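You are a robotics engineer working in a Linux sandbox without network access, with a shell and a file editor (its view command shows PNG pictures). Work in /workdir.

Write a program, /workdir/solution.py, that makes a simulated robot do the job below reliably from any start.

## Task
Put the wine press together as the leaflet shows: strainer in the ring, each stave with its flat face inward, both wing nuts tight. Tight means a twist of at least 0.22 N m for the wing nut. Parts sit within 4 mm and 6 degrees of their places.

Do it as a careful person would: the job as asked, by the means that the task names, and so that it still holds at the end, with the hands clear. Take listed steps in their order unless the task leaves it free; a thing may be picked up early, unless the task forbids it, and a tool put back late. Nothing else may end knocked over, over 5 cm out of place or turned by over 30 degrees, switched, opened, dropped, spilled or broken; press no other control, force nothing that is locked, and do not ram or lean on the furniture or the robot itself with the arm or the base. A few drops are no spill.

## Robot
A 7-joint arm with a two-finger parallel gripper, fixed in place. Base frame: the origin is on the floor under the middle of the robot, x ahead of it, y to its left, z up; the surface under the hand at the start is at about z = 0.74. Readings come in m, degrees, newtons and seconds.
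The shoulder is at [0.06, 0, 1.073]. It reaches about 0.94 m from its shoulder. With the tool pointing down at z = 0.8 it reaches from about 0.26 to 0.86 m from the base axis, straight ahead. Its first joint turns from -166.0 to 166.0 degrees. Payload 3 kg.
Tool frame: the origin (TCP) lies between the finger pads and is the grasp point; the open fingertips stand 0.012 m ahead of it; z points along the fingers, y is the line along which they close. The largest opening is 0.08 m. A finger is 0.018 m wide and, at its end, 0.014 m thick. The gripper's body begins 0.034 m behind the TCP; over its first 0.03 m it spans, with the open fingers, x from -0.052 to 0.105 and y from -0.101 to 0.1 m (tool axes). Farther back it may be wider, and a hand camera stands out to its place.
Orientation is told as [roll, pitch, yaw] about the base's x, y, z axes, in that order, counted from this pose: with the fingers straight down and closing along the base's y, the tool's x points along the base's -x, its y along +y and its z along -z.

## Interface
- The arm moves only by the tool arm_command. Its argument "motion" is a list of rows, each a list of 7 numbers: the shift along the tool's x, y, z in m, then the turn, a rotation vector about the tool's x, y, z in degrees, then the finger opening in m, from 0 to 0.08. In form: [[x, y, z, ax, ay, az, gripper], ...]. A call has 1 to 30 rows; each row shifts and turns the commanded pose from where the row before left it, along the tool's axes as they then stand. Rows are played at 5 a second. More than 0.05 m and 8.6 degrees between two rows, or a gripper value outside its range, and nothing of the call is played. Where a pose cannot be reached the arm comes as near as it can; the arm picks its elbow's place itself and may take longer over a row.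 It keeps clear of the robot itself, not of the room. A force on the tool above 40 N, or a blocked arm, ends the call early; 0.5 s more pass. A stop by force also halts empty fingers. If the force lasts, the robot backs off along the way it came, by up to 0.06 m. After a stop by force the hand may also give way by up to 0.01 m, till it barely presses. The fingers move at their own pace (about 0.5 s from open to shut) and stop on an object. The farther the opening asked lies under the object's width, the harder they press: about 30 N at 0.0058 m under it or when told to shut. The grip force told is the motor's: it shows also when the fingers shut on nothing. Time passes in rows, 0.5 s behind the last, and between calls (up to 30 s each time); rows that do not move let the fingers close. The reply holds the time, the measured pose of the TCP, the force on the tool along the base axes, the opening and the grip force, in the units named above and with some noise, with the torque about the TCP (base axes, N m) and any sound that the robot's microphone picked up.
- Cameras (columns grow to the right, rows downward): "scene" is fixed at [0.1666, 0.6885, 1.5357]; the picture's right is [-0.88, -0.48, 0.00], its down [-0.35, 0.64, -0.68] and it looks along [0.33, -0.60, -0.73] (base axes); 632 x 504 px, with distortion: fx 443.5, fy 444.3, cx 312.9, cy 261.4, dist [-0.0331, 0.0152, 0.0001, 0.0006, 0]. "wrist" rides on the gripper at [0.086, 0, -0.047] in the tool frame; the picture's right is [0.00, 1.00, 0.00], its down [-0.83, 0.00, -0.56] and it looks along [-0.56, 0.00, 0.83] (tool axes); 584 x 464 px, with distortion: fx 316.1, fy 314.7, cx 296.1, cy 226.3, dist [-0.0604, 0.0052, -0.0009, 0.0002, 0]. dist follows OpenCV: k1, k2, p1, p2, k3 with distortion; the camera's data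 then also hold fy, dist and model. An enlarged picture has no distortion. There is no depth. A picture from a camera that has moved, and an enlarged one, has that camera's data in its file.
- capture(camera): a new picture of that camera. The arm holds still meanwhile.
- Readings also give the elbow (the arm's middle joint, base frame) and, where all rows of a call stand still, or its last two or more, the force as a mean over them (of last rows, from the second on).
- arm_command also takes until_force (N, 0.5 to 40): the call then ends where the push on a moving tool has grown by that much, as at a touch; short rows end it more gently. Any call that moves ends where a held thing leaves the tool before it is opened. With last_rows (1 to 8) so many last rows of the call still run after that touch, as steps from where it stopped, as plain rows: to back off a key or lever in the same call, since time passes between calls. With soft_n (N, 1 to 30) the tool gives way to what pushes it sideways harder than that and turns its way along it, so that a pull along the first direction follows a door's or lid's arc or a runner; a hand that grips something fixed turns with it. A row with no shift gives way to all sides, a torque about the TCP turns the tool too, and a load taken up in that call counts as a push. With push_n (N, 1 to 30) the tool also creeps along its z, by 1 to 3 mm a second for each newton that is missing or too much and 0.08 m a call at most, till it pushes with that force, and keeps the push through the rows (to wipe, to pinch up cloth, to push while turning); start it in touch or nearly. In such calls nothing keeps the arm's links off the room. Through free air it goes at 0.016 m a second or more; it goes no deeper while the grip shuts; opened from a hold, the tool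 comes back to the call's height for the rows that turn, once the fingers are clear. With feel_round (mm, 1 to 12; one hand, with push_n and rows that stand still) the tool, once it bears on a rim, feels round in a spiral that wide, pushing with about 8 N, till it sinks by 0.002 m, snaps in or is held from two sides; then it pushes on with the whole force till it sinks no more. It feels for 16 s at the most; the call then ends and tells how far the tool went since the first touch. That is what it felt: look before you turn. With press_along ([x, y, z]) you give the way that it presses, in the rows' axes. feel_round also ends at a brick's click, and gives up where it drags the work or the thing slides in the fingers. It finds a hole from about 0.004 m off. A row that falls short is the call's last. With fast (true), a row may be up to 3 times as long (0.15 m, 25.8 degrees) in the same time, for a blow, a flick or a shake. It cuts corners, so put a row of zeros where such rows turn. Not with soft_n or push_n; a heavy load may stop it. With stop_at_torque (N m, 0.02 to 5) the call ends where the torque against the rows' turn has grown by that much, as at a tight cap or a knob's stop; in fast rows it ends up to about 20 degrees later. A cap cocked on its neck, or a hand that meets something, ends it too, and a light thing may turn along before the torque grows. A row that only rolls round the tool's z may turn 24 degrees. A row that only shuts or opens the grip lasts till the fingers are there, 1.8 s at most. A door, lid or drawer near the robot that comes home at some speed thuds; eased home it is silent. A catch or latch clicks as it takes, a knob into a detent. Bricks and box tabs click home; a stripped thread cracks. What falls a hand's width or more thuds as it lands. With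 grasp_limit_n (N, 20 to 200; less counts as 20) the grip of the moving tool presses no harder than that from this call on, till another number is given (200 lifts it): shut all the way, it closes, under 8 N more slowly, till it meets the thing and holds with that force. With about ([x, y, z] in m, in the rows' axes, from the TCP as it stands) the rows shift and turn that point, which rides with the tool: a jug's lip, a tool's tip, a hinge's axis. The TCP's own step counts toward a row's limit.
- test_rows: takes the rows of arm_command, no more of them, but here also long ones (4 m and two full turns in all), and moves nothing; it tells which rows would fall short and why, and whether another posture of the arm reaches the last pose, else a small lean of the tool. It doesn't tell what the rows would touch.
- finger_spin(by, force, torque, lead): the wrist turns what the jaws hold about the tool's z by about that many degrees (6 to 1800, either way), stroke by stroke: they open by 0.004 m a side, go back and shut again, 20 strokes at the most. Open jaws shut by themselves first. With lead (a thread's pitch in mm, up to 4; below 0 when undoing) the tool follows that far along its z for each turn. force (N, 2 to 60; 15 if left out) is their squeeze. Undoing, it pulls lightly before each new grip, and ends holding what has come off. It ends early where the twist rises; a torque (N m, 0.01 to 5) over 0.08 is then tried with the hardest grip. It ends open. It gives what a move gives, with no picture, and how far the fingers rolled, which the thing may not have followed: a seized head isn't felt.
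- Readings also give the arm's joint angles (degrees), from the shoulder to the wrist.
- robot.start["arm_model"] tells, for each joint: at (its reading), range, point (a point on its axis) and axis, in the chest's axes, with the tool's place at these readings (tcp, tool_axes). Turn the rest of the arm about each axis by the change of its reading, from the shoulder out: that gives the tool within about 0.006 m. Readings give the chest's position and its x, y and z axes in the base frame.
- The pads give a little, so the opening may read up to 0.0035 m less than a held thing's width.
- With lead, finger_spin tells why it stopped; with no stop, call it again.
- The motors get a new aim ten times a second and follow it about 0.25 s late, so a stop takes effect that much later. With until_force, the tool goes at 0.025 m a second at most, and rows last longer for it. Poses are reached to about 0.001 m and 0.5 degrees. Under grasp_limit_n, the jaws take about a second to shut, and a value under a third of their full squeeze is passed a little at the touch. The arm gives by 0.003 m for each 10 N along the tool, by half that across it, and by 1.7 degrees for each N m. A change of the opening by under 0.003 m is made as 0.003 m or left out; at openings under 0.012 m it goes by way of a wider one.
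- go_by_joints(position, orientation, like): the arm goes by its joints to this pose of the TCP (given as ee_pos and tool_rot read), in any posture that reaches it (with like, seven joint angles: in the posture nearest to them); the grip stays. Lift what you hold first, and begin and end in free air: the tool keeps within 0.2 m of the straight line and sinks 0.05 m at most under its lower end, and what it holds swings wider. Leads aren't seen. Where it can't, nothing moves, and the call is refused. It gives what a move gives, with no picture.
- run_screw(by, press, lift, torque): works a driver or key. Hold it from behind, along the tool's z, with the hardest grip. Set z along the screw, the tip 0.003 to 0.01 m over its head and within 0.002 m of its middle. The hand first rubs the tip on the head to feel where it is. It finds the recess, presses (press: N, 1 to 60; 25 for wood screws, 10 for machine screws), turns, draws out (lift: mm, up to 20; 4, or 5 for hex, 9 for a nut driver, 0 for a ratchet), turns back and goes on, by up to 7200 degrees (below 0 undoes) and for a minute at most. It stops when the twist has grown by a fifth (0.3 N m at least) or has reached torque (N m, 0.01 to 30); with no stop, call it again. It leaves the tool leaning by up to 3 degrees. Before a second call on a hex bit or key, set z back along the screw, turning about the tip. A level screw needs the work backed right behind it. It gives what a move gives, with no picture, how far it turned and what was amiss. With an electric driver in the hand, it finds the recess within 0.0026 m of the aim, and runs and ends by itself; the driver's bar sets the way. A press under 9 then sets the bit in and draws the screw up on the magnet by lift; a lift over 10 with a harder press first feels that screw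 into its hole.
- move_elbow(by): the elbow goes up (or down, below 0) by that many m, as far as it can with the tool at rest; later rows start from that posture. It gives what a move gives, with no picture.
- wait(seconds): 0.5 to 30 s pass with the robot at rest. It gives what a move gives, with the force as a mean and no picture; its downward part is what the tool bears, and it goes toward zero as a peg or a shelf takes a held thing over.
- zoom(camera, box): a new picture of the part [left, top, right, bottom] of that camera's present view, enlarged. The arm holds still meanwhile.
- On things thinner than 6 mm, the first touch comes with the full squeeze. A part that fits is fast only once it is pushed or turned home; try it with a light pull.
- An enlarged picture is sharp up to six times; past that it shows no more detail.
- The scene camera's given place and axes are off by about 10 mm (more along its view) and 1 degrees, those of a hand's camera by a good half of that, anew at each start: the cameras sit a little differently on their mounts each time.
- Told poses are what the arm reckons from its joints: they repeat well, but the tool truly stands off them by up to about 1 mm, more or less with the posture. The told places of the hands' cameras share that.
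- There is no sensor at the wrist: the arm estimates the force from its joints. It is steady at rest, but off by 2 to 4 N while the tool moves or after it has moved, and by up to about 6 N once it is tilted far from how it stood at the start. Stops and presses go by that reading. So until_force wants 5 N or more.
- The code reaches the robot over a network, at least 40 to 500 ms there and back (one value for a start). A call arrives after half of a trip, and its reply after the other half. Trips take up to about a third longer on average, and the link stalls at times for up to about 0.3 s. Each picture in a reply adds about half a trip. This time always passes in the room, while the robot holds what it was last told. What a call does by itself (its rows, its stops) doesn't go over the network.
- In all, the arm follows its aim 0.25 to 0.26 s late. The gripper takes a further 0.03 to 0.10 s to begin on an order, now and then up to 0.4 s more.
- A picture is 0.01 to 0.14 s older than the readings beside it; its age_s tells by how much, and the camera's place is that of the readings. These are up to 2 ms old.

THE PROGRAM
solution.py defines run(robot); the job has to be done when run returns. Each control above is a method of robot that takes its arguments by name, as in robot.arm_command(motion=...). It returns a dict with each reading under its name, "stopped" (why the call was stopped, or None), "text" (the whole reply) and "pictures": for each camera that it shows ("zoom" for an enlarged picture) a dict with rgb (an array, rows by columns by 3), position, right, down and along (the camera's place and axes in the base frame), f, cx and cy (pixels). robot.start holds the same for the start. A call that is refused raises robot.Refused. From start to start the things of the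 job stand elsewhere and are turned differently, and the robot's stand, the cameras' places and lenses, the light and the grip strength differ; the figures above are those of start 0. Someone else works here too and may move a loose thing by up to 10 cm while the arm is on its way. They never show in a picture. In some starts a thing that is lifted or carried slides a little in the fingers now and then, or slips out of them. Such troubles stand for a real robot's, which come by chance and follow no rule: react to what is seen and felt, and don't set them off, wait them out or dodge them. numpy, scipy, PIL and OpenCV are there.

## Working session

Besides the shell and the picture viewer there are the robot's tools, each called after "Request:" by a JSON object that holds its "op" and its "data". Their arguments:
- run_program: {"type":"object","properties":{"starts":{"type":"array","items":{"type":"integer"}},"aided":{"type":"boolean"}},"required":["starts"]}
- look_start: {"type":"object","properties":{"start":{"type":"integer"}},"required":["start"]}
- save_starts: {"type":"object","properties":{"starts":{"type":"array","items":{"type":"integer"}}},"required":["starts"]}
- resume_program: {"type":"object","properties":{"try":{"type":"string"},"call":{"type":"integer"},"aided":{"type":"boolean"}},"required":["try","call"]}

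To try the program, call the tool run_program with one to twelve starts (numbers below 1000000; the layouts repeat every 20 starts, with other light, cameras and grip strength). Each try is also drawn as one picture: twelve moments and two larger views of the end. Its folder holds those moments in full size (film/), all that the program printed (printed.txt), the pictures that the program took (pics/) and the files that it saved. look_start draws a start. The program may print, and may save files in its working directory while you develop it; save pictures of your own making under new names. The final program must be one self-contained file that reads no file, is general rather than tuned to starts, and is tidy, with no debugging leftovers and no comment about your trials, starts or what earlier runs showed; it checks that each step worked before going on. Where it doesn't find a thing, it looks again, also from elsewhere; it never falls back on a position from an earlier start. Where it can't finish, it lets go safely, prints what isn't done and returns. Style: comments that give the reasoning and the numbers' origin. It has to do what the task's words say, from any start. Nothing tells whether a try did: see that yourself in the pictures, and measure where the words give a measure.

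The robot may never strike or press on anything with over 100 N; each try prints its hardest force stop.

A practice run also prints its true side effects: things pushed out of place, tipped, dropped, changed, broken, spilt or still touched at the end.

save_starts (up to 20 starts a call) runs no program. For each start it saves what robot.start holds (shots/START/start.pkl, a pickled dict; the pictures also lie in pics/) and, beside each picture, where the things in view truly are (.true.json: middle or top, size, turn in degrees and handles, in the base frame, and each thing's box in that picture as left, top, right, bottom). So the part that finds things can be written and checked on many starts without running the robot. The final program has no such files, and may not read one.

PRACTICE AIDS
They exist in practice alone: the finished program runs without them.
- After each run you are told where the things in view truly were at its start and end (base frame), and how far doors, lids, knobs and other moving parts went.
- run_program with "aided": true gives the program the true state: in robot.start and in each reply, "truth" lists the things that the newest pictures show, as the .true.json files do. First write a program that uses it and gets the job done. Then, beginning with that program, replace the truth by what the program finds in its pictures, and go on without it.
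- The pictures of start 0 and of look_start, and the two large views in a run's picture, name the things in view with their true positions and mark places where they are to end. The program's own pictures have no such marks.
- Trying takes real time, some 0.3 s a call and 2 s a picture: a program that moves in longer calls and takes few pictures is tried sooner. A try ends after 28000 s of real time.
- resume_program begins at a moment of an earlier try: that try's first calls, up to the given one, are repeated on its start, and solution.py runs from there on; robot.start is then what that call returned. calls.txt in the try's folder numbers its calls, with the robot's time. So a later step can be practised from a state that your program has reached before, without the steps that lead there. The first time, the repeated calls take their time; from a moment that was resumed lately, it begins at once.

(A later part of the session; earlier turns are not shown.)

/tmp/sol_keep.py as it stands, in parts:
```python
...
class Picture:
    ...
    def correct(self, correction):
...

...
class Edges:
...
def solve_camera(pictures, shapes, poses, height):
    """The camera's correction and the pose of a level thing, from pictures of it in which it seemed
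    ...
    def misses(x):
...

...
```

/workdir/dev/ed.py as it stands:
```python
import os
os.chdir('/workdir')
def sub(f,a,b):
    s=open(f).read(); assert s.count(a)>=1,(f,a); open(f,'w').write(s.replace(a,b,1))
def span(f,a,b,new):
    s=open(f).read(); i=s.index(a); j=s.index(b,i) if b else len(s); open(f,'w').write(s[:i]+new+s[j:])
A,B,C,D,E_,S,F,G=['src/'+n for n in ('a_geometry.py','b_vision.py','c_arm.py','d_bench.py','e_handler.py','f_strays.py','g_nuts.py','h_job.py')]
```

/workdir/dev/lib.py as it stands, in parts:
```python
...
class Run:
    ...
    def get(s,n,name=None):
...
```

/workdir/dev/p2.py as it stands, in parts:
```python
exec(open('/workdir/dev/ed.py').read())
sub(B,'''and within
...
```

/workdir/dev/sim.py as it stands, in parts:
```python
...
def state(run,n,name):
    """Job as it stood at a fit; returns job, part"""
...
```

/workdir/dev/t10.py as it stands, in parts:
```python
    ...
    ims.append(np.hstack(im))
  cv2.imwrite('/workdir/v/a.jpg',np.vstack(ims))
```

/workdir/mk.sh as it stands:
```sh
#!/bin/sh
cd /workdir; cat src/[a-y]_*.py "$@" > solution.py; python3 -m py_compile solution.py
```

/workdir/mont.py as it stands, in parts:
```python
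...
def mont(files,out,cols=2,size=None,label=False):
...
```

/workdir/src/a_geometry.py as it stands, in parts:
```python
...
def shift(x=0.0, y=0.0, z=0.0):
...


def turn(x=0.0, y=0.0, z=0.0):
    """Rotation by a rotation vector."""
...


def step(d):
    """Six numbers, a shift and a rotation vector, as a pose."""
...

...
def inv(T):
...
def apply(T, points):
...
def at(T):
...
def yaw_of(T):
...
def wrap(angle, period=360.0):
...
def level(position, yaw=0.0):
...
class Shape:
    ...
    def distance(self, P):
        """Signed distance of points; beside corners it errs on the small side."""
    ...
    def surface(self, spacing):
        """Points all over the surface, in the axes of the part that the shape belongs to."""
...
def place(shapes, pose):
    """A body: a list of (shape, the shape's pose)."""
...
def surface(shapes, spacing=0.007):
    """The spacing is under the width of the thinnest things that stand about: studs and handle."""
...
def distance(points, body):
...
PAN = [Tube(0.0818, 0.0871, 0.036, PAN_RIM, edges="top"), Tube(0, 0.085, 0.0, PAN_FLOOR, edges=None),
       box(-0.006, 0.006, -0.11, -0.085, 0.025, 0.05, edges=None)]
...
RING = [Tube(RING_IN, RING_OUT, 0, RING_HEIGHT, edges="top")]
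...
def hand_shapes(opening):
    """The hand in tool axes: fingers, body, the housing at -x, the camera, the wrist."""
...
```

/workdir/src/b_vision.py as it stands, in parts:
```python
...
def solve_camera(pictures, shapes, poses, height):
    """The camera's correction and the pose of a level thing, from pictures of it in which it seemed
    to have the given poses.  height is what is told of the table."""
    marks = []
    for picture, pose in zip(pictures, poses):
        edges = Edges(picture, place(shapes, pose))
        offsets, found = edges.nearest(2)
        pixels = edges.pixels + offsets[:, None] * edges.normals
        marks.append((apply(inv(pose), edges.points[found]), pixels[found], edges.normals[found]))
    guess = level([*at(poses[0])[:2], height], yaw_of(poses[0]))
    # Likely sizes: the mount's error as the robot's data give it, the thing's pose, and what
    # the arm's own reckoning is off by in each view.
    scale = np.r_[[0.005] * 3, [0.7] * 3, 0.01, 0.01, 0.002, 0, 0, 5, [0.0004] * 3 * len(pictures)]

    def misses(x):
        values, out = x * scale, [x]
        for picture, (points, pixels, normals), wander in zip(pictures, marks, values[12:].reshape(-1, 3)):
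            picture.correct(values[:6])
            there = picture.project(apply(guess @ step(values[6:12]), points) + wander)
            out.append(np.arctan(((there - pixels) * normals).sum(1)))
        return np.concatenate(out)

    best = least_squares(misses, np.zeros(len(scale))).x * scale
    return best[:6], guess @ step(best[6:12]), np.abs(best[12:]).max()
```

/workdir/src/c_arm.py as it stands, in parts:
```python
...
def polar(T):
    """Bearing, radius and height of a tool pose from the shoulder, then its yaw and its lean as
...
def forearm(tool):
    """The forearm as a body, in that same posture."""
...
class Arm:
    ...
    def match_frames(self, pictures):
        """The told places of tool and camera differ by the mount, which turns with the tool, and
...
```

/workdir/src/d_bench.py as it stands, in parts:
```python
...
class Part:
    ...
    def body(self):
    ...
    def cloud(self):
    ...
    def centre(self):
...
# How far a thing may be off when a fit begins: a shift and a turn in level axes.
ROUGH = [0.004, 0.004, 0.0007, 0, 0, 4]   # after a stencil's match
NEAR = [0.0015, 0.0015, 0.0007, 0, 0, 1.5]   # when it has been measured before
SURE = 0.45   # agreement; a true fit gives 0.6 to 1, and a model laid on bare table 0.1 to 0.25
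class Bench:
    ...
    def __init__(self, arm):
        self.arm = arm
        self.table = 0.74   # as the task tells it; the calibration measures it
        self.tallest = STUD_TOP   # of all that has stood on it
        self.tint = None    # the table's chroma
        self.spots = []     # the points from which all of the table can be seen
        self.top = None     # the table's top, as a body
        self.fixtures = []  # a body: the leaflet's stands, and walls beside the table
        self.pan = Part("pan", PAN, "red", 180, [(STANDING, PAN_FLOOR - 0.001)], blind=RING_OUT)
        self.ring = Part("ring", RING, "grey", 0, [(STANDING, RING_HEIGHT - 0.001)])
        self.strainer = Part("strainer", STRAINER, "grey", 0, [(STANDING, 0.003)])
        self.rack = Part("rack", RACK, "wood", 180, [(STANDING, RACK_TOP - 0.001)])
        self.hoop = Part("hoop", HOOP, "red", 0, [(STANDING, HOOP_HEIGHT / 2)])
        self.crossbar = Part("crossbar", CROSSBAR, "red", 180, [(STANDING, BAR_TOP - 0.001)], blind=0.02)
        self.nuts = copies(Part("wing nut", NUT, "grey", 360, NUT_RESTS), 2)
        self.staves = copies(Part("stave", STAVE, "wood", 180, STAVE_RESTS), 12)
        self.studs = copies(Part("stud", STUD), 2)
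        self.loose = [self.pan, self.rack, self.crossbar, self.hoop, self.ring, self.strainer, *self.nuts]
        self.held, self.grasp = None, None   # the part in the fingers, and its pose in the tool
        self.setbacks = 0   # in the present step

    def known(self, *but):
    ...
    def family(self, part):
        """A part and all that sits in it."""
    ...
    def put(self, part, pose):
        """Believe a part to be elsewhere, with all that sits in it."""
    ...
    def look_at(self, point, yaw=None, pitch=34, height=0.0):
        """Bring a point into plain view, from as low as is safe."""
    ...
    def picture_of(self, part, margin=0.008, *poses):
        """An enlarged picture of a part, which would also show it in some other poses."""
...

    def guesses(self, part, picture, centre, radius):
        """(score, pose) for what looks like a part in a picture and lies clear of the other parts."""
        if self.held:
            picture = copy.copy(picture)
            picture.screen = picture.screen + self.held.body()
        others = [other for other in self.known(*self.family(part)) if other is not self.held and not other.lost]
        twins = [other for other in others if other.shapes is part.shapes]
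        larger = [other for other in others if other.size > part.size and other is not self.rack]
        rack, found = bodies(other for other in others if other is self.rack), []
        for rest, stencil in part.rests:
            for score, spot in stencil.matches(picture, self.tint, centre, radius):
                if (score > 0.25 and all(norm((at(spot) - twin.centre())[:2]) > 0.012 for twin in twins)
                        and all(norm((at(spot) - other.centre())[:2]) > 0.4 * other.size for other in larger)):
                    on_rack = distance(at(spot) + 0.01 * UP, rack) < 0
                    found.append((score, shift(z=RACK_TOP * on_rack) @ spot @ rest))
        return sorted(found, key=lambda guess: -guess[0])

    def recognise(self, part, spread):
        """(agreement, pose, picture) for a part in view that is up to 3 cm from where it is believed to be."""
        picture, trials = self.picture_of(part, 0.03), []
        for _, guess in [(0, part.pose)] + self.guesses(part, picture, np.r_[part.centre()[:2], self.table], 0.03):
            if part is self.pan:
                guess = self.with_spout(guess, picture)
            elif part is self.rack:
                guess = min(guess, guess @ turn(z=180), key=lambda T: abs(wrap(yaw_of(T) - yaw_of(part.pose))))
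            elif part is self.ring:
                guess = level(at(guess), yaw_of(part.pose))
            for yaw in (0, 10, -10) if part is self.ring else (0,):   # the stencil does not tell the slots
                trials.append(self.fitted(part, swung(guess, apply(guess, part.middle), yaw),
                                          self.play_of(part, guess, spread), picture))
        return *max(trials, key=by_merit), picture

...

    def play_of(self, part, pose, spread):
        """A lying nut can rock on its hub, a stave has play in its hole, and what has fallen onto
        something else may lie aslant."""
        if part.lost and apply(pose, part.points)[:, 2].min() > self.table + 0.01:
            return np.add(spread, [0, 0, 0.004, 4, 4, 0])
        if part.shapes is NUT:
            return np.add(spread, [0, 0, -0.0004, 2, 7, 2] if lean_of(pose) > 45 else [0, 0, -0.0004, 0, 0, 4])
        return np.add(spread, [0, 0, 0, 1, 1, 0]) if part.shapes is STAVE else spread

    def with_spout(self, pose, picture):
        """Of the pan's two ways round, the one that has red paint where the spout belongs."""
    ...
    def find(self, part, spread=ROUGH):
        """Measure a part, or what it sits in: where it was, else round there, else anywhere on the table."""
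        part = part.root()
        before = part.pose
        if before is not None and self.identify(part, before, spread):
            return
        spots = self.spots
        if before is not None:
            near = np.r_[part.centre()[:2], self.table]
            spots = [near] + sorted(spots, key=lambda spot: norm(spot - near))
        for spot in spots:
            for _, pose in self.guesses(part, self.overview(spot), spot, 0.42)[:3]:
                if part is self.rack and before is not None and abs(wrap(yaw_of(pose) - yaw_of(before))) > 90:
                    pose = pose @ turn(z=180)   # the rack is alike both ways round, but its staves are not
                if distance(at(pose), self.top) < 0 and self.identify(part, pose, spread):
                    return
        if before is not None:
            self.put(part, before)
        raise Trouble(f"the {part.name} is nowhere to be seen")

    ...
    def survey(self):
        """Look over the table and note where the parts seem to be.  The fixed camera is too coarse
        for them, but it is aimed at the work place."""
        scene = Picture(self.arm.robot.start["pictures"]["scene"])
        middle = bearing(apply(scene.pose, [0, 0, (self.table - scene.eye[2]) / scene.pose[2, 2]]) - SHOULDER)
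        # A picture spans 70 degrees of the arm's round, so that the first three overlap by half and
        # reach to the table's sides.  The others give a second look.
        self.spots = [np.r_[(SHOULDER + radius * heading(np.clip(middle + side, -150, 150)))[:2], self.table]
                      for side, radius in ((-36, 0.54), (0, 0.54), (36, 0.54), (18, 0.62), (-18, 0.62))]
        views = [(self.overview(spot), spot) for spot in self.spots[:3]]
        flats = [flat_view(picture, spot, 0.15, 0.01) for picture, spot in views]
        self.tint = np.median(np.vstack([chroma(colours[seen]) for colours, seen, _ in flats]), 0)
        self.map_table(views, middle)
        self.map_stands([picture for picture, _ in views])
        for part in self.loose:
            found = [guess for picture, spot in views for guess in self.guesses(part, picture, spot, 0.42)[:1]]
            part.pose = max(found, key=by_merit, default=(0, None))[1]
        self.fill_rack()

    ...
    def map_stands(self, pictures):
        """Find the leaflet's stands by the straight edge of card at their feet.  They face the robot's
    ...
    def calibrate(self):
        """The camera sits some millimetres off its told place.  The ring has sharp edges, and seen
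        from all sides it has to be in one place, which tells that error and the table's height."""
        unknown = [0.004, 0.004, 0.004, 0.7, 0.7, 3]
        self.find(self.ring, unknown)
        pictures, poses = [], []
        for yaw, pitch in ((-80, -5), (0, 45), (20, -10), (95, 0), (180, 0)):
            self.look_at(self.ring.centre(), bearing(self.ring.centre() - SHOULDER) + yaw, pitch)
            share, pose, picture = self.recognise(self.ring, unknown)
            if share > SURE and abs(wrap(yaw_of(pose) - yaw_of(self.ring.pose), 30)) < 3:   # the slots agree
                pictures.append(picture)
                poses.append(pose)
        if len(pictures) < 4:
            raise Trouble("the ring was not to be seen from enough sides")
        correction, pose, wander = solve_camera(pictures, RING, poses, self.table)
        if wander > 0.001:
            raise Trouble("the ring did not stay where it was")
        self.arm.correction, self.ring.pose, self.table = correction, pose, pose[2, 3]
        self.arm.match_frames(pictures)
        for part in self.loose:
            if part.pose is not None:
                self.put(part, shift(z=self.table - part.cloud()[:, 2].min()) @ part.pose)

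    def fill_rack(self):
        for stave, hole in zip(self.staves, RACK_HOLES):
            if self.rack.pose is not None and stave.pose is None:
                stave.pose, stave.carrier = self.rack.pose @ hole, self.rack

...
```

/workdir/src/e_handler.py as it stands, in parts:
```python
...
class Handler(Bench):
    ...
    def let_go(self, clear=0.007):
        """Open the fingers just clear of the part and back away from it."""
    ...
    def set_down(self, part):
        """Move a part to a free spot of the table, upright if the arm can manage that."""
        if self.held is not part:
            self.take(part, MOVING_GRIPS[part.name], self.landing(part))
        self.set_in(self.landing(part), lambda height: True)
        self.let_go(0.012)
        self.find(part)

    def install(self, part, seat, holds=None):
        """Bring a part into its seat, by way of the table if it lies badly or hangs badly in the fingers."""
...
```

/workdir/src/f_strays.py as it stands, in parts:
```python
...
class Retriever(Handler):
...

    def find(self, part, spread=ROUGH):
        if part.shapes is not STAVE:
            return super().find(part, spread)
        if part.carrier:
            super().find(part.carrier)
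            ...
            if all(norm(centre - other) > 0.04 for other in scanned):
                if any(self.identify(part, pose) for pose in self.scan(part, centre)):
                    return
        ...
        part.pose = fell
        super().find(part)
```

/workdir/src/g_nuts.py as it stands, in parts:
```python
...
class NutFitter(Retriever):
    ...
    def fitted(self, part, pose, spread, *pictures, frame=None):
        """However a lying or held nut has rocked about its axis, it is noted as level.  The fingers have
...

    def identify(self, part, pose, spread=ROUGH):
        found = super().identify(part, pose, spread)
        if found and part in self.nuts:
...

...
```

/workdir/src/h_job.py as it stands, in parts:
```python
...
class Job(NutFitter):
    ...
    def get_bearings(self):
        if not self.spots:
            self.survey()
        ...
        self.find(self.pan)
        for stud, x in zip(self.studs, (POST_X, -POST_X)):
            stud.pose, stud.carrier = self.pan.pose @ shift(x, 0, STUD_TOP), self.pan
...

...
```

```bash
cd /workdir/dev; cat > t52.py <<'E'
from sim import *
R=Run('037_start38')
pan=[f for f in R.fits if f[1]=='pan' and f[0]<33][-1][2]; print(at(pan),yaw_of(pan))
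pts=apply(pan,surface(PAN,0.002))
f=[f for f in R.fits if f[0]==33][-1]; f2=[f for f in R.fits if f[0]==34][-1]; f1=[f for f in R.fits if f[0]==31][-1]
def rep(T,w):
    sh=hand_shapes(w); out=[]
    for i,s in enumerate(sh):
        d=distance(pts,place([s],T)); out.append((round(d.min()*1e3,1),i,(apply(inv(T),pts[d.argmin()])*1e3).round(0).tolist()))
    print(at(T),polar(T)[3:].round(0),sorted(out)[:3], 'forearm',distance(pts,forearm(T)).min())
rep(f[5],.0176); T=f1[5].copy(); T[:3,3]=0.3828,0.4194,0.8257; rep(T,.0176)
T=f2[5].copy(); T[:3,3]=0.3839,0.4206,0.852; rep(T,.0176)
T[:3,3]=0.3817,0.4212,0.8402; rep(T,.0176)
mont([R.files[i-1] for i in (29,30,31,32,33,35,36)],'/workdir/v/a.jpg',4,400) if 0 else print([R.files[i-1] for i in (29,30,31,32,33,35,36)])
E
python3 t52.py; grep -E " (19[0-9]|20[0-9]|21[0-9])\.[0-9] s" ../runs/037_start38/calls.txt | head -0; cat ../mont.py
```

```text
[0.3824 0.4182 0.7398] -130.73149329059882
[0.3833 0.4185 0.8211] [27. -6. 13.] [(np.float64(19.2), 6, [-67.0, -44.0, -100.0]), (np.float64(22.4), 2, [-14.0, -27.0, 34.0]), (np.float64(22.5), 0, [-14.0, 5.0, 34.0])] forearm 0.06976523097401452
[0.3828 0.4194 0.8257] [27. -5. 11.] [(np.float64(19.6), 6, [-69.0, -45.0, -99.0]), (np.float64(26.0), 7, [100.0, 46.0, -34.0]), (np.float64(27.1), 2, [-14.0, -26.0, 39.0])] forearm 0.07001289902751345
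[0.3839 0.4206 0.852 ] [ 27. -13.  27.] [(np.float64(6.8), 9, [-33.0, -46.0, -115.0]), (np.float64(7.0), 5, [-34.0, -50.0, -109.0]), (np.float64(18.3), 6, [-46.0, -43.0, -96.0])] forearm 0.11214770779741778
[0.3817 0.4212 0.8402] [ 27. -13.  27.] [(np.float64(5.4), 9, [-27.0, -49.0, -125.0]), (np.float64(5.7), 5, [-34.0, -52.0, -103.0]), (np.float64(20.5), 6, [-43.0, -46.0, -101.0])] forearm 0.10261522889353755
['/workdir/runs/037_start38/pics/149_wrist.png', '/workdir/runs/037_start38/pics/150_zoom.png', '/workdir/runs/037_start38/pics/156_zoom.png', '/workdir/runs/037_start38/pics/157_zoom.png', '/workdir/runs/037_start38/pics/166_zoom.png', '/workdir/runs/037_start38/pics/176_wrist.png', '/workdir/runs/037_start38/pics/177_zoom.png']
import sys,cv2,numpy as np
def mont(files,out,cols=2,size=None,label=False):
    ims=[cv2.imread(f) if isinstance(f,str) else f for f in files]
    if size is None: size=(ims[0].shape[1],ims[0].shape[0])
    ims=[cv2.resize(i,size,interpolation=cv2.INTER_AREA if i.shape[1]>size[0] else cv2.INTER_CUBIC) for i in ims]
    if label:
        for i,f in zip(ims,files):
            if isinstance(f,str): cv2.putText(i,f.split('/')[-1][:-4],(3,14),0,.5,(0,255,255),1)
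    while len(ims)%cols: ims.append(ims[0]*0)
    cv2.imwrite(out,np.vstack([np.hstack(ims[i:i+cols]) for i in range(0,len(ims),cols)]),[1,92])
if __name__=='__main__':
    out=sys.argv[1]; cols=int(sys.argv[2]); w=int(sys.argv[3]); fs=sys.argv[4:]
    h,w0=cv2.imread(fs[0]).shape[:2]
    mont(fs,out,cols,(w,int(h*w/w0)) if w else None,True)
```

```bash
cd /workdir; for s in 24 27; do grep -n -B14 -A14 "did not close" runs/037_start$s/log.txt | cut -d: -f2- | cut -c1-175 | sed 's/^[0-9]*-//' | awk '!/ fit / || $6>0.55 || $7>0.55' | head -32; echo; done
```

```text
1749.5 find wing nut 5s 
1749.5 find wing nut 5s 
1749.5 set_down wing nut 85s 
1749.5   choose 18.6s cost 25 open 0.058 [[0.51, -92.24, 30.24, -1.18], [0.51, 176.03, 2.22, 31.92]]
1773.2 review  1s True
1773.2   fit 801_wingnut pic 243  0.77 [ 0.8  1.5 -0.1][-0.1 -0.4 -4.4] [[0.013  0.5129 0.7486] yaw 90.1 lean 90.1]
1773.2   fit 802_wingnut pic 243  0.74 [ 0.8  1.1 -0.1][-0.2  0.2 -3.7] [[0.013  0.5125 0.7486] yaw 90.6 lean 90.1]
1773.2   fit 803_wingnut pic 243  0.86 [ 0.8  0.3 -0. ][-0.3  0.2  1.7] [[0.013  0.5116 0.7487] yaw 90.7 lean 90.1]
1785.3   fit 804_wingnut pic 244  0.74 [ 0.7 -0.  -1. ][-4.9  0.3 -3.7] [[0.0137 0.5116 0.7477] yaw 90.9 lean 85.2]
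1785.3   fit 805_wingnut pic 244  0.63 [ 0.7  0.3 -0.9][ -4.8   1.1 -12.9] [[0.0137 0.512  0.7477] yaw 91.3 lean 85.2]
1785.3   fit 806_wingnut pic 244  0.84 [-0.  -0.6  0. ][-0.3 -0.1  2. ] [[0.013  0.5111 0.7487] yaw 90.6 lean 89.8]
1790.6   feel False left [0.7 0.7 0.1] | p [0.0357 0.5107 0.7582] pol [-92.  30.  -1.] F [0.2, 0.1, 0.5] T [0.13, -0.12, 0.18] w 0.0569 
1793.8   grip 0.0 35.5 | p [0.0363 0.5113 0.7585] pol [-92.  30.  -1.] F [-0.2, -0.4, -0.2] T [0.14, -0.19, 0.09] w 0.0122 
1796.6   grip 0.058 0.0 | p [0.0363 0.5113 0.7585] pol [-92.  30.  -1.] F [-0.2, -0.5, -0.3] T [0.14, -0.19, 0.1] w 0.058 
1796.6 !! take the fingers did not close on the wing nut
1796.6 !! set_down the fingers did not close on the wing nut
1799.6 recover  2s 
1799.6 ===== wing nut 2 1
1799.6   choose 0.3s cost 0 open 0.058 [[0.54, -55.95, 28.17, 19.04]]
1805.0   fit 807_wingnut pic 245  0.13 [5.7 5.6 0.2][1.  3.8 2. ] [[0.0187 0.5167 0.7489] yaw 94.5 lean 90.7]
1805.0   fit 808_wingnut pic 245  0.22 [ 6.5  6.9 -0.2][ 0.2  4.1 -1.1] [[0.0195 0.518  0.7485] yaw 95.0 lean 88.7]
1805.0   fit 809_wingnut pic 245  0.11 [6.  5.3 0.1][-1.1  5.3  1.4] [[0.0189 0.5164 0.7488] yaw 96.1 lean 90.3]
1805.0   fit 810_wingnut pic 245  0.46 [-1.5  1.1 -0.5][-2.5 -4.9  1.2] [[0.0064 0.5243 0.7542] yaw 111.4 lean 115.4]
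1805.0   fit 811_wingnut pic 245  0.72 [ 0.2 -0.7  0. ][0.1 2.8 1.1] [[0.0046 0.5251 0.7503] yaw 110.2 lean 90.1]
1805.0   fit 812_wingnut pic 245  0.63 [ 0.4 -1.2  0. ][1.  2.6 3.8] [[0.0048 0.5246 0.7503] yaw 110.2 lean 90.1]
1805.0   fit 813_wingnut pic 245  0.84 [ 0.7 -2.2 -0. ][-0.8  2.9  1.1] [[0.0051 0.5237 0.7502] yaw 110.4 lean 90.1]
1805.0   fit 814_wingnut pic 245  0.17 [-2.8  7.6  0. ][0.  0.  4.3] [[0.014  0.5289 0.7407] yaw -24.5 lean 0.0]
1805.0   fit 815_wingnut pic 245  0.15 [ 0.9 -3.3 -0. ][-0.2  0.2  1.5] [[0.0326 0.5049 0.7502] yaw -82.2 lean 89.8]
1805.0   fit 816_wingnut pic 245  0.08 [ 6.1 -6.3  0. ][ 0.1 -0.2  0.8] [[0.0378 0.502  0.7503] yaw -82.7 lean 90.2]
1805.0   fit 817_wingnut pic 245  0.14 [2.3 6.4 0.1][ 2.1 -4.6 -0.6] [[0.0339 0.5147 0.7504] yaw -87.3 lean 90.6]

1293.8 find wing nut 4s 
1293.8 find wing nut 4s 
1293.8 set_down wing nut 68s 
1293.8   choose 14.0s cost 16 open 0.058 [[0.51, -91.03, 30.2, -0.54], [0.51, 88.24, 31.98, -0.98]]
1312.4 review  1s True
1312.4   fit 786_wingnut pic 242  0.75 [ 1.8 -0.3 -0.1][-0.4 -0.1 -3.5] [[0.5749 0.0299 0.7487] yaw -0.2 lean 89.8]
1312.4   fit 787_wingnut pic 242  0.66 [ 1.2 -0.3 -0.1][-0.2  0.4  1.5] [[0.5743 0.03   0.7487] yaw 0.2 lean 89.9]
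1312.4   fit 788_wingnut pic 242  0.85 [ 0.7 -0.3 -0.1][-0.2 -0.   1.2] [[0.5738 0.03   0.7487] yaw -0.1 lean 90.0]
1322.1   fit 789_wingnut pic 243  0.67 [-0.  -1.4 -1.3][-5.5  0.8 -4. ] [[0.5737 0.0286 0.7474] yaw 0.4 lean 84.5]
1322.1   fit 790_wingnut pic 243  0.58 [-0.5 -1.4 -1.2][-4.8  3.3 -7.3] [[0.5733 0.0285 0.7474] yaw 2.9 lean 84.5]
1322.1   fit 791_wingnut pic 243  0.89 [-0.5 -0.4  0.1][-0.1 -0.1  0.7] [[0.5732 0.0296 0.7487] yaw -0.2 lean 89.9]
1326.0   feel False left [ 0.3  0.3 -0.5] | p [0.5729 0.0068 0.7571] pol [-91.  30.  -0.] F [-0.3, -1.3, 1.2] T [0.01, 0.0, -0.19] w 0.0571 
1328.2   grip 0.0 22.1 | p [0.5727 0.0067 0.7568] pol [-91.  30.  -0.] F [0.5, -0.2, 0.4] T [-0.13, 0.12, -0.14] w 0.0 
1330.3   grip 0.058 0.0 | p [0.5727 0.0067 0.7568] pol [-91.  30.  -0.] F [0.5, -0.2, 0.4] T [-0.13, 0.12, -0.14] w 0.058 
1330.3 !! take the fingers did not close on the wing nut
1330.3 !! set_down the fingers did not close on the wing nut
1332.7 recover  2s 
1332.7 ===== wing nut 2 1
1332.7   choose 0.2s cost 0 open 0.058 [[0.55, 27.82, -15.87, 30.07]]
1339.8   fit 792_wingnut pic 244  0.07 [ 1.4 -1.1  0.1][ 0.5 -6.6  0.5] [[0.5747 0.0284 0.7488] yaw -6.7 lean 90.4]
1339.8   fit 793_wingnut pic 244  0.08 [ 1.4 -1.5  0.1][-0.5 -3.4 -1. ] [[0.5746 0.0281 0.7489] yaw -3.7 lean 90.4]
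1339.8   fit 794_wingnut pic 244  0.16 [ 6.4 -1.7  0.2][ 3.5 -8.3  1.6] [[0.5796 0.0279 0.7489] yaw -8.9 lean 90.7]
1339.8   fit 795_wingnut pic 244  0.37 [ 1.7 -0.8 -0.3][-1.6 -5.5 -0.2] [[0.5845 0.0453 0.7541] yaw -51.5 lean 116.2]
1339.8   fit 796_wingnut pic 244  0.68 [ 1.2 -0.8  0.1][ 0.6 -4.7 -1.8] [[0.585  0.0463 0.75  ] yaw -51.3 lean 90.5]
1339.8   fit 797_wingnut pic 244  0.71 [ 1.9 -0.8  0.7][ 1.9 -5.6 -6.1] [[0.5857 0.0463 0.7506] yaw -52.2 lean 93.3]
1339.8   fit 798_wingnut pic 244  0.76 [ 1.2 -0.8  0. ][ 1.8 -4.6  0.9] [[0.585  0.0463 0.7499] yaw -51.4 lean 90.3]
1339.8   fit 799_wingnut pic 244  0.11 [-6.9  0.2 -0. ][ 0.   0.  -3.6] [[0.5634 0.0461 0.7403] yaw -14.4 lean 0.0]
1339.8   fit 800_wingnut pic 244  0.18 [ 3.3 -4.1 -0. ][0.  0.  4.8] [[0.5851 0.0231 0.7403] yaw 85.4 lean 0.0]
1339.8   fit 801_wingnut pic 244  0.17 [-0.3 -8.6 -0.2][-0.3  5.9  7.6] [[0.5823 0.0083 0.7542] yaw 127.0 lean 117.1]
1339.8   fit 802_wingnut pic 244  0.15 [ 2.9 -1.6  0. ][-0.1  6.8 -1.7] [[0.5871 0.0099 0.7499] yaw 141.1 lean 90.0]
```

```bash
cd /workdir; cat > dev/p60.py <<'E'
exec(open('/workdir/dev/ed.py').read())
# --- calibration
sub(D,'''ROUGH = [0.004, 0.004, 0.0007, 0, 0, 4]   # after a stencil's match
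''','''UNKNOWN = [0.004, 0.004, 0.004, 0.7, 0.7, 3]   # before the camera is calibrated
ROUGH = [0.004, 0.004, 0.0007, 0, 0, 4]   # after a stencil's match
''')
sub(D,'''        self.table = 0.74   # as the task tells it; the calibration measures it
''','''        self.calibrated = False
        self.table = 0.74   # as the task tells it; the calibration measures it
''')
span(D,'    def guesses(self','        others = [other for other in self.known(*self.family(part)) if other is not self.held','''    def guesses(self, part, picture, centre, radius):
        """(score, pose) for what looks like a part in a picture and lies clear of the other parts.
        The leaflet is left out, since the parts are drawn on it."""
        picture = copy.copy(picture)
        picture.screen = picture.screen + self.fixtures + (self.held.body() if self.held else [])
''')
span(D,'    def recognise(self','    def play_of','''    def recognise(self, part):
        """(agreement, pose, picture) for a part in view that is up to 3 cm from where it is believed to be.
        Until the camera is calibrated, it may also seem higher or lower than it is by as much."""
        spread, radius, lifts = (ROUGH, 0.03, [0]) if self.calibrated else (UNKNOWN, 0.045, np.arange(-3, 4) / 100)
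        picture, trials = self.picture_of(part, 0.03), []
        centres = [np.r_[part.centre()[:2], self.table + lift] for lift in lifts]
        for guess in [part.pose] + [T for centre in centres for _, T in self.guesses(part, picture, centre, radius)]:
            if part is self.pan:
                guess = self.with_spout(guess, picture)
            elif part is self.rack:
                guess = min(guess, guess @ turn(z=180), key=lambda T: abs(wrap(yaw_of(T) - yaw_of(part.pose))))
            trials.append(self.fitted(part, guess, self.play_of(part, guess, spread), picture))
        if part is self.ring:   # the stencil does not tell where the slots are
            _, best = max(trials, key=by_merit)
            trials += [self.fitted(part, best @ turn(z=yaw), self.play_of(part, best, spread), picture)
                       for yaw in range(-15, 15, 5)]
        return *max(trials, key=by_merit), picture

    def identify(self, part, pose):
        """Look closely where a part seems to be; True if it is there."""
        self.put(part, pose)
        self.fill_rack()
        self.look_at(part.centre())
        share, pose, _ = self.recognise(part)
        if share > SURE:
            self.put(part, pose)
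            part.lost = False
        return share > SURE

''')
sub(D,'def find(self, part, spread=ROUGH):','def find(self, part):')
sub(D,'self.identify(part, before, spread)','self.identify(part, before)')
sub(D,'self.identify(part, pose, spread)','self.identify(part, pose)')
sub(D,'''        unknown = [0.004, 0.004, 0.004, 0.7, 0.7, 3]
        self.find(self.ring, unknown)
''','''        self.find(self.ring)
''')
sub(D,'self.recognise(self.ring, unknown)','self.recognise(self.ring)')
span(D,'        self.arm.correction, self.ring.pose, self.table =','    def fill_rack','''        self.arm.correction, self.table, self.calibrated = correction, pose[2, 3], True
        self.arm.match_frames(pictures)

''')
sub(D,'''        self.map_stands([picture for picture, _ in views])
        for part in self.loose:
''','''        self.map_stands([picture for picture, _ in views])
        for part in self.known():
            part.pose = None
        for part in self.loose:
''')
sub(S,'def identify(self, part, pose, spread=ROUGH):','def identify(self, part, pose):')
sub(S,'super().identify(part, pose, spread)','super().identify(part, pose)')
sub(S,'def find(self, part, spread=ROUGH):','def find(self, part):')
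sub(S,'super().find(part, spread)','super().find(part)')
sub(F,'def identify(self, part, pose, spread=ROUGH):','def identify(self, part, pose):')
sub(F,'super().identify(part, pose, spread)','super().identify(part, pose)')
span(G,'        if not self.spots:','        for stud, x in zip','''        if not self.calibrated:
            self.survey()
            self.calibrate()
        self.survey()   # once more, now that the camera can be trusted
        self.find(self.ring)
        self.find(self.pan)
''')
sub(B,'''    scale = np.r_[[0.005] * 3, [0.7] * 3,''','''    scale = np.r_[0.005, 0.005, 0.01, [0.7] * 3,''')
sub(B,'out.append(np.arctan(((there - pixels) * normals).sum(1)))','out.append(((there - pixels) * normals).sum(1))')
sub(B,'least_squares(misses, np.zeros(len(scale))).x','least_squares(misses, np.zeros(len(scale)), loss="soft_l1").x')
# --- settle
sub(E_,'''        self.let_go(0.012)
        self.find(part)
''','''        self.let_go(0.012)
        part.pose = shift(z=self.table - part.cloud()[:, 2].min()) @ part.pose
        self.find(part)
''')
E
python3 dev/p60.py; ./mk.sh; cat dev/t4.py | head -30; cat > dev/t53.py <<'E'
from sim import *
import sys
rs=np.random.default_rng(1)
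for run in sys.argv[1:]:
    R=Run(run); true=np.array(R.fits[-1][4])
    ns=sorted({f[0] for f in R.fits if f[1]=='ring' and not np.any(f[4])})[-6:]
    j,_=state(run,[f for f in R.fits if f[1]=='strainer'][0][0],'strainer'); table=j.table
    ring=[f for f in R.fits if f[1]=='ring' and np.any(f[4])][0][2]
    for trial in range(3):
        err=true if trial==0 else np.r_[rs.normal(size=2)*.008,rs.choice([-.028,.028]),rs.normal(size=3)*.6]
        for p in j.known(): p.pose=None
        j.table=.74; pics=[];poses=[];out=[]
        j.ring.pose=level([*(at(ring)[:2]+rs.normal(size=2)*.008),.74],0)
        t=time.time()
        for k,n in enumerate(ns):
            pic=R.get(n,'ring')[0]; pic.told=pic.told@step(true)@inv(step(err)); pic.correct(np.zeros(6))
            j.picture_of=lambda *a:pic
            s,T,_=j.recognise(j.ring); out.append(f'{s:.2f}/{wrap(yaw_of(T)-yaw_of(ring),30):.0f}')
            if k==0: j.ring.pose=T
            else: pics.append(pic); poses.append(T)
        c,T,w=solve_camera(pics,RING,poses,.74)
        print(run,(err*[1e3,1e3,1e3,1,1,1]).round(1),out,((c-err)*[1e3,1e3,1e3,1,1,1]).round(2),round(w*1e3,2),round((T[2,3]-table)*1e3,2),f'{time.time()-t:.0f}s',flush=True)
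E
cd dev; (python3 t53.py 037_start21 037_start22 037_start18 > /tmp/o1 &  python3 t53.py 037_start12 037_start32 037_start26 >/tmp/o2; wait); cat /tmp/o1 /tmp/o2
```

```text
from lib import *
def overviews(run):
    d=glob.glob(f'/workdir/runs/{run}*')[0]
    fs=[f for f in sorted(glob.glob(d+'/pics/*_wrist.png'),key=lambda f:int(f.split('/')[-1].split('_')[0])) if '/000_' not in f][:3]
    return [loadpic(f,np.zeros(6)) for f in fs]
def screen(p):
    mount=np.eye(4); mount[:3,:3]=np.array([[0,1,0],[-.83,0,-.56],[-.56,0,.83]]).T; mount[:3,3]=.086,0,-.047
    p.screen=place(hand_shapes(.08)[:4],p.told@inv(mount))
RUNS=['019_start2','022_start4','023_start6','023_start11','022_start12','020_start16','018_start0','016_start15']
if __name__=='__main__':
  rows=[]
  for run in RUNS:
    ps=overviews(run); [screen(p) for p in ps]
    tint=np.median(np.vstack([(lambda c,s,_:c[s])(*flat_view(p,p.eye*[1,1,0]+[0,0,.74],.15,.01)) for p in ps]),0)
    mid=bearing(ps[1].eye-SHOULDER); row=[]
    u,v=np.meshgrid(np.arange(1.0,-1.0,-.007),np.arange(1.1,-.1,-.007)); pts=apply(level([.06,0,.74],mid),np.stack([v,u,0*u],-1))
    im=np.zeros((*u.shape,3),np.uint8); ch=im.copy(); best=np.full(u.shape,9.)
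    for p in ps:
        px=p.project(pts); seen=p.inside(px); seen[seen]=~hidden(pts[seen],p.eye,p.screen); L=p.sample(px); d=norm(pts-p.eye); use=seen&(d<best); best[use]=d[use]
        im[use]=np.clip(np.exp(L)-16,0,255)[use][:,::-1]; c=chroma(L)-tint
        ch[use]=np.clip(np.stack([128-600*c[...,1],np.where(norm(c)<.07,220,60),128+600*c[...,0]],-1),0,255)[use]
    print(run,tint); rows.append(np.hstack([im,ch]))
  cv2.imwrite('/workdir/v/a.jpg',np.vstack([np.hstack(rows[k:k+2]) for k in range(0,len(rows),2)]))
037_start21 [ 2.6 -1.8 17.9 -0.2 -1.   0. ] ['1.00/-0', '1.00/1', '1.00/0', '1.00/1', '1.00/1', '1.00/1'] [ 0.1  -0.13  0.23  0.   -0.02  0.03] 0.43 0.63 11s
037_start21 [  2.6 -10.4 -28.    0.3  -0.3   0.3] ['1.00/0', '1.00/0', '1.00/0', '1.00/0', '1.00/0', '1.00/0'] [ 0.11 -0.16  0.28 -0.   -0.02  0.02] 0.43 0.59 12s
037_start21 [  0.2   4.4 -28.   -0.4  -0.1  -0.3] ['1.00/-0', '1.00/-0', '1.00/-0', '1.00/-0', '1.00/-0', '1.00/-0'] [ 0.26 -0.21  0.34  0.   -0.05  0.06] 0.42 0.51 11s
037_start22 [-2.   1.3 13.9 -0.7 -0.7 -0.4] ['1.00/-0', '1.00/0', '1.00/-1', '1.00/-0', '1.00/0', '1.00/0'] [ 0.01 -0.09  0.15 -0.   -0.    0.  ] 0.25 0.91 13s
037_start22 [ -2.1   0.1 -28.    0.8   0.6  -1.6] ['1.00/-2', '1.00/-2', '1.00/-1', '1.00/-2', '1.00/-2', '1.00/-2'] [ 0.16 -0.14  0.21 -0.01 -0.03  0.05] 0.25 0.86 14s
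037_start22 [ -3.4   1.7 -28.    0.1   1.3  -0.7] ['1.00/-1', '1.00/-1', '1.00/-0', '1.00/-1', '1.00/-1', '1.00/-1'] [ 0.16 -0.14  0.22 -0.01 -0.03  0.04] 0.25 0.84 12s
037_start18 [  5.2   2.  -13.5   0.2   0.5   0.3] ['1.00/0', '1.00/-0', '1.00/0', '1.00/-0', '1.00/0', '1.00/-0'] [-0.07  0.11 -0.18  0.    0.01 -0.02] 0.61 0.5 14s
037_start18 [ -4.1 -13.2 -28.    0.1  -0.7  -0.4] ['1.00/-0', '1.00/0', '1.00/-0', '1.00/0', '1.00/0', '1.00/0'] [ 0.65  0.56 -0.05 -0.01 -0.16  0.19] 34.29 0.85 14s
037_start18 [ -0.8   0.8 -28.    0.   -0.3   0.4] ['1.00/0', '1.00/0', '1.00/0', '1.00/0', '1.00/0', '1.00/0'] [-0.09  0.12 -0.19  0.    0.02 -0.03] 0.61 0.51 14s
037_start12 [-1.2 -7.3  7.5  0.  -0.2 -0.4] ['1.00/-0', '1.00/-0', '1.00/-0', '1.00/-0', '1.00/-0', '1.00/-0'] [ 0.03  0.02  0.01  0.   -0.    0.01] 0.53 0.81 12s
037_start12 [  2.6 -10.4 -28.    0.3  -0.3   0.3] ['1.00/0', '1.00/1', '1.00/0', '1.00/1', '1.00/0', '1.00/0'] [ 1.49  0.54  0.58  0.02 -0.28  0.39] 31.26 0.68 13s
037_start12 [  0.2   4.4 -28.   -0.4  -0.1  -0.3] ['1.00/-0', '1.00/-0', '1.00/-0', '1.00/-0', '1.00/-0', '1.00/-0'] [ 0.02 -0.06  0.13  0.   -0.    0.01] 0.49 0.67 11s
037_start32 [-5.  -7.7  0.6  0.1 -0.4  0.2] ['1.00/0', '1.00/0', '1.00/0', '1.00/0', '1.00/0', '1.00/0'] [17.16  5.1   6.66  0.01 -2.97  4.19] 26.9 -1.36 14s
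037_start32 [ -2.1   0.1 -28.    0.8   0.6  -1.6] ['1.00/-2', '1.00/-2', '1.00/-1', '1.00/-2', '1.00/-2', '1.00/-2'] [ 0.2  -0.07  0.07 -0.   -0.04  0.06] 0.31 0.56 12s
037_start32 [ -3.4   1.7 -28.    0.1   1.3  -0.7] ['1.00/-1', '1.00/-1', '1.00/-0', '1.00/-1', '1.00/-1', '1.00/-1'] [ 0.19 -0.08  0.08  0.   -0.03  0.06] 0.31 0.54 12s
037_start26 [-5.6 -2.2 -4.6 -0.5  0.1  0.3] ['1.00/0', '1.00/0', '1.00/0', '1.00/0', '1.00/0', '1.00/0'] [-0.08  0.04 -0.08 -0.    0.01 -0.02] 0.51 0.69 13s
037_start26 [ -4.1 -13.2 -28.    0.1  -0.7  -0.4] ['1.00/-0', '1.00/0', '1.00/-0', '1.00/0', '1.00/0', '1.00/0'] [-0.03  0.04 -0.08 -0.    0.01 -0.01] 0.51 0.69 14s
037_start26 [ -0.8   0.8 -28.    0.   -0.3   0.4] ['1.00/0', '1.00/0', '1.00/0', '1.00/0', '1.00/0', '1.00/0'] [-0.23 -0.01 -0.03 -0.    0.04 -0.05] 0.51 0.63 14s
```

```bash
cd /workdir; cat > dev/p61.py <<'E'
exec(open('/workdir/dev/ed.py').read())
sub(B,'    def misses(x):','    def misses(x, weigh):')
sub(B,'out.append(((there - pixels) * normals).sum(1))','out.append(weigh(((there - pixels) * normals).sum(1)))')
sub(B,'''    best = least_squares(misses, np.zeros(len(scale)), loss="soft_l1").x * scale
''','''    # Plain squares lead near from afar; after that, stray points are given less weight.
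    near = least_squares(misses, np.zeros(len(scale)), args=[np.asarray]).x
    best = least_squares(misses, near, args=[np.arctan]).x * scale
''')
E
python3 dev/p61.py; cd dev; (python3 t53.py 037_start21 037_start23 037_start18 > /tmp/o1 &  python3 t53.py 037_start12 037_start32 037_start38 >/tmp/o2; wait); cat /tmp/o1 /tmp/o2 | sed 's/\[.1.00.*.\] \[/ [/'
```

```text
037_start21 [ 2.6 -1.8 17.9 -0.2 -1.   0. ]  [ 0.02 -0.12  0.21 -0.   -0.    0.  ] 0.41 0.68 14s
037_start21 [  2.6 -10.4 -28.    0.3  -0.3   0.3]  [ 0.08 -0.16  0.3  -0.   -0.02  0.02] 0.41 0.58 11s
037_start21 [  0.2   4.4 -28.   -0.4  -0.1  -0.3]  [ 0.27 -0.27  0.43 -0.   -0.05  0.07] 0.4 0.42 11s
037_start23 [-1.5 -3.6 10.8 -0.3 -0.1 -0.1]  [-0.   -0.03  0.07  0.    0.   -0.  ] 0.73 0.2 11s
037_start23 [ -2.1   0.1 -28.    0.8   0.6  -1.6]  [ 0.31 -0.14  0.19 -0.01 -0.06  0.09] 0.73 0.08 14s
037_start23 [ -3.4   1.7 -28.    0.1   1.3  -0.7]  [ 0.28 -0.14  0.2  -0.   -0.05  0.07] 0.73 0.07 11s
037_start18 [  5.2   2.  -13.5   0.2   0.5   0.3]  [ 0.    0.1  -0.16  0.   -0.   -0.  ] 0.56 0.45 14s
037_start18 [ -4.1 -13.2 -28.    0.1  -0.7  -0.4]  [ 1.03 -0.99 -0.21 -0.01 -0.11  0.11] 2.08 0.53 14s
037_start18 [ -0.8   0.8 -28.    0.   -0.3   0.4]  [-0.01  0.08 -0.12  0.    0.   -0.  ] 0.56 0.4 11s
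037_start12 [-1.2 -7.3  7.5  0.  -0.2 -0.4]  [ 0.01 -0.03  0.07 -0.   -0.    0.  ] 0.47 0.75 15s
037_start12 [  2.6 -10.4 -28.    0.3  -0.3   0.3]  [ 0.13 -1.    0.11  0.02 -0.01 -0.05] 2.02 0.84 13s
037_start12 [  0.2   4.4 -28.   -0.4  -0.1  -0.3]  [ 0.   -0.15  0.25 -0.   -0.    0.  ] 0.43 0.56 10s
037_start32 [-5.  -7.7  0.6  0.1 -0.4  0.2]  [ 0.39  0.35 10.75  0.02 -0.03  0.03] 0.33 0.37 16s
037_start32 [ -2.1   0.1 -28.    0.8   0.6  -1.6]  [ 0.35 -0.12  0.14 -0.   -0.06  0.1 ] 0.29 0.51 13s
037_start32 [ -3.4   1.7 -28.    0.1   1.3  -0.7]  [ 0.29 -0.11  0.14 -0.   -0.05  0.08] 0.29 0.49 11s
037_start38 [ 2.3 -5.1 -2.   0.   0.   0.4] ['0.99/0', '1.00/0', '1.00/0', '1.00/0', '1.00/0', '1.00/0'] [-0.04  0.03 -0.04  0.    0.01 -0.01] 0.24 0.69 12s
037_start38 [ -4.1 -13.2 -28.    0.1  -0.7  -0.4] ['0.99/-0', '1.00/0', '1.00/-0', '1.00/0', '1.00/0', '1.00/0'] [-0.07  0.26 -1.53  0.04 -0.03  0.03] 2.02 2.47 21s
037_start38 [ -0.8   0.8 -28.    0.   -0.3   0.4] ['0.99/0', '1.00/0', '1.00/0', '1.00/0', '1.00/0', '1.00/0'] [-0.19 -0.04 -1.21  0.03  0.02 -0.03] 2.14 2.13 6s
```

```bash
cd /workdir/dev; cat > t54.py <<'E'
import lib
from sim import *
import scipy; print(scipy.__version__, np.__version__, cv2.__version__)
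_ls=lib.least_squares
def ls(*a,**k):
    r=_ls(*a,**k); print('  status',r.status,r.nfev,round(r.cost,1),r.optimality,r.x[:12].round(2)); return r
lib.least_squares=ls
run='037_start32'
R=Run(run); true=np.array(R.fits[-1][4])
ns=sorted({f[0] for f in R.fits if f[1]=='ring' and not np.any(f[4])})[-5:]
for rep in range(6):
    pics=[R.get(n,'ring')[0] for n in ns]; poses=[max([f for f in R.fits if f[0]==n],key=lambda f:f[3])[2] for n in ns]
    poses=[T@shift(*np.random.normal(size=3)*2e-5) for T in poses]
    c,T,w=lib.solve_camera(pics,RING,poses,.74); print(((c-true)*[1e3,1e3,1e3,1,1,1]).round(2),w)
E
python3 t54.py
```

```text
1.16.1 2.3.5 4.12.0
  status 2 7 92.6 8.859025595464587e-05 [-1.   -1.54  0.06  0.15 -0.58  0.31 -0.93  0.22  0.21 -0.    0.   -0.09]
  status 2 5 84.6 0.019815950047899378 [-1.   -1.54  0.06  0.15 -0.57  0.29 -0.93  0.22  0.2  -0.    0.   -0.08]
[ 0.  0.  0.  0. -0.  0.] 0.0002906753578218544
  status 2 7 93.1 0.00011615297314504502 [-1.   -1.54  0.06  0.15 -0.58  0.31 -0.93  0.22  0.2  -0.    0.   -0.09]
  status 2 5 85.0 0.022255159242549283 [-1.   -1.54  0.06  0.15 -0.58  0.29 -0.93  0.22  0.2  -0.   -0.   -0.08]
[ 0.01 -0.01  0.01 -0.   -0.    0.  ] 0.0002918398926078356
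  status 2 8 92.4 0.00016696561856033298 [-0.99 -1.54  0.06  0.15 -0.58  0.31 -0.93  0.22  0.2   0.   -0.   -0.09]
  status 2 5 84.5 0.019231809640519515 [-1.   -1.54  0.06  0.15 -0.58  0.29 -0.93  0.22  0.2  -0.    0.   -0.08]
[ 0.02 -0.    0.01  0.   -0.    0.01] 0.00029145309581186745
  status 2 7 92.7 7.570719051530617e-05 [-0.99 -1.54  0.06  0.15 -0.58  0.32 -0.93  0.23  0.2  -0.    0.   -0.09]
  status 2 5 84.7 0.013075125851329084 [-1.   -1.54  0.06  0.15 -0.58  0.3  -0.93  0.23  0.2   0.    0.   -0.08]
[ 0.02 -0.01  0.01 -0.   -0.    0.01] 0.0002924428372413393
  status 2 11 92.8 0.00010649341555535319 [-1.   -1.54  0.06  0.15 -0.58  0.31 -0.93  0.22  0.21 -0.   -0.   -0.09]
  status 2 5 84.8 0.026582133256763285 [-1.   -1.54  0.06  0.15 -0.58  0.29 -0.93  0.22  0.2   0.    0.   -0.08]
[ 0.01  0.    0.    0.   -0.    0.  ] 0.00028946900550330754
  status 2 7 93.2 7.162350875455914e-05 [-1.   -1.54  0.06  0.15 -0.58  0.31 -0.93  0.22  0.21  0.    0.   -0.09]
  status 2 5 85.0 0.032969419762602925 [-1.   -1.54  0.06  0.15 -0.58  0.29 -0.93  0.22  0.2   0.   -0.   -0.08]
[ 0.01  0.    0.    0.   -0.    0.  ] 0.0002929027849155282
```

```bash
cd /workdir; cat > dev/p62.py <<'E'
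exec(open('/workdir/dev/ed.py').read())
span(D,'            if share > SURE and abs(wrap(yaw_of(pose) - yaw_of(self.ring.pose), 30)) < 3:','        if len(pictures) < 4','''            turned = yaw_of(pose) - yaw_of(self.ring.pose)
            if share > SURE and abs(wrap(turned, 30)) < 3:   # the slots agree, and are counted from the same one
                pictures.append(picture)
                poses.append(pose @ turn(z=wrap(turned, 30) - turned))
''')
sub('dev/t53.py','poses.append(T)','poses.append(T@turn(z=wrap(yaw_of(T)-yaw_of(j.ring.pose),30)-yaw_of(T)+yaw_of(j.ring.pose)))')
E
python3 dev/p62.py; cd dev; (python3 t53.py 037_start20 037_start24 037_start18 > /tmp/o1 &  python3 t53.py 037_start12 037_start32 037_start38 >/tmp/o2; wait); cat /tmp/o1 /tmp/o2 | sed 's/\[.1.00.*.\] \[/ [/'
```

```text
037_start20 [ 1.2  1.  -5.9 -0.3  0.5 -0.2]  [ 0.02  0.02 -0.06 -0.   -0.    0.  ] 0.42 0.79 13s
037_start20 [  2.6 -10.4 -28.    0.3  -0.3   0.3]  [-0.19  0.05 -0.06  0.    0.03 -0.05] 0.43 0.8 11s
037_start20 [  0.2   4.4 -28.   -0.4  -0.1  -0.3]  [-0.04 -0.02  0.03 -0.    0.01 -0.01] 0.4 0.7 10s
037_start24 [-1.8 -0.5  1.7  0.  -0.1  0.8]  [-0.   -0.    0.01  0.    0.   -0.  ] 0.24 0.89 13s
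037_start24 [ -2.1   0.1 -28.    0.8   0.6  -1.6]  [ 0.45 -0.09  0.11 -0.   -0.08  0.13] 0.23 0.79 11s
037_start24 [ -3.4   1.7 -28.    0.1   1.3  -0.7]  [ 0.42 -0.08  0.12 -0.   -0.08  0.11] 0.23 0.77 10s
037_start18 [  5.2   2.  -13.5   0.2   0.5   0.3]  [ 0.    0.1  -0.16  0.   -0.   -0.  ] 0.56 0.45 11s
037_start18 [ -4.1 -13.2 -28.    0.1  -0.7  -0.4]  [ 0.19  0.2  -0.24  0.   -0.03  0.04] 0.56 0.56 12s
037_start18 [ -0.8   0.8 -28.    0.   -0.3   0.4]  [-0.01  0.08 -0.12  0.    0.   -0.  ] 0.56 0.4 12s
037_start12 [-1.2 -7.3  7.5  0.  -0.2 -0.4]  [ 0.01 -0.03  0.07 -0.   -0.    0.  ] 0.47 0.75 10s
037_start12 [  2.6 -10.4 -28.    0.3  -0.3   0.3]  [-0.17 -0.08  0.16 -0.    0.03 -0.04] 0.45 0.66 12s
037_start12 [  0.2   4.4 -28.   -0.4  -0.1  -0.3]  [ 0.   -0.15  0.25 -0.   -0.    0.  ] 0.43 0.56 11s
037_start32 [-5.  -7.7  0.6  0.1 -0.4  0.2]  [ 0.  0.  0.  0. -0.  0.] 0.29 0.65 12s
037_start32 [ -2.1   0.1 -28.    0.8   0.6  -1.6]  [ 0.35 -0.12  0.14 -0.   -0.06  0.1 ] 0.29 0.51 11s
037_start32 [ -3.4   1.7 -28.    0.1   1.3  -0.7]  [ 0.29 -0.11  0.14 -0.   -0.05  0.08] 0.29 0.49 12s
037_start38 [ 2.3 -5.1 -2.   0.   0.   0.4] ['0.99/0', '1.00/0', '1.00/0', '1.00/0', '1.00/0', '1.00/0'] [-0.04  0.03 -0.04  0.    0.01 -0.01] 0.24 0.69 11s
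037_start38 [ -4.1 -13.2 -28.    0.1  -0.7  -0.4] ['0.99/-0', '1.00/0', '1.00/-0', '1.00/0', '1.00/0', '1.00/0'] [ 0.2   0.03 -0.01  0.   -0.03  0.04] 0.24 0.67 13s
037_start38 [ -0.8   0.8 -28.    0.   -0.3   0.4] ['0.99/0', '1.00/0', '1.00/0', '1.00/0', '1.00/0', '1.00/0'] [-0.02 -0.09  0.13 -0.    0.   -0.01] 0.24 0.51 11s
```

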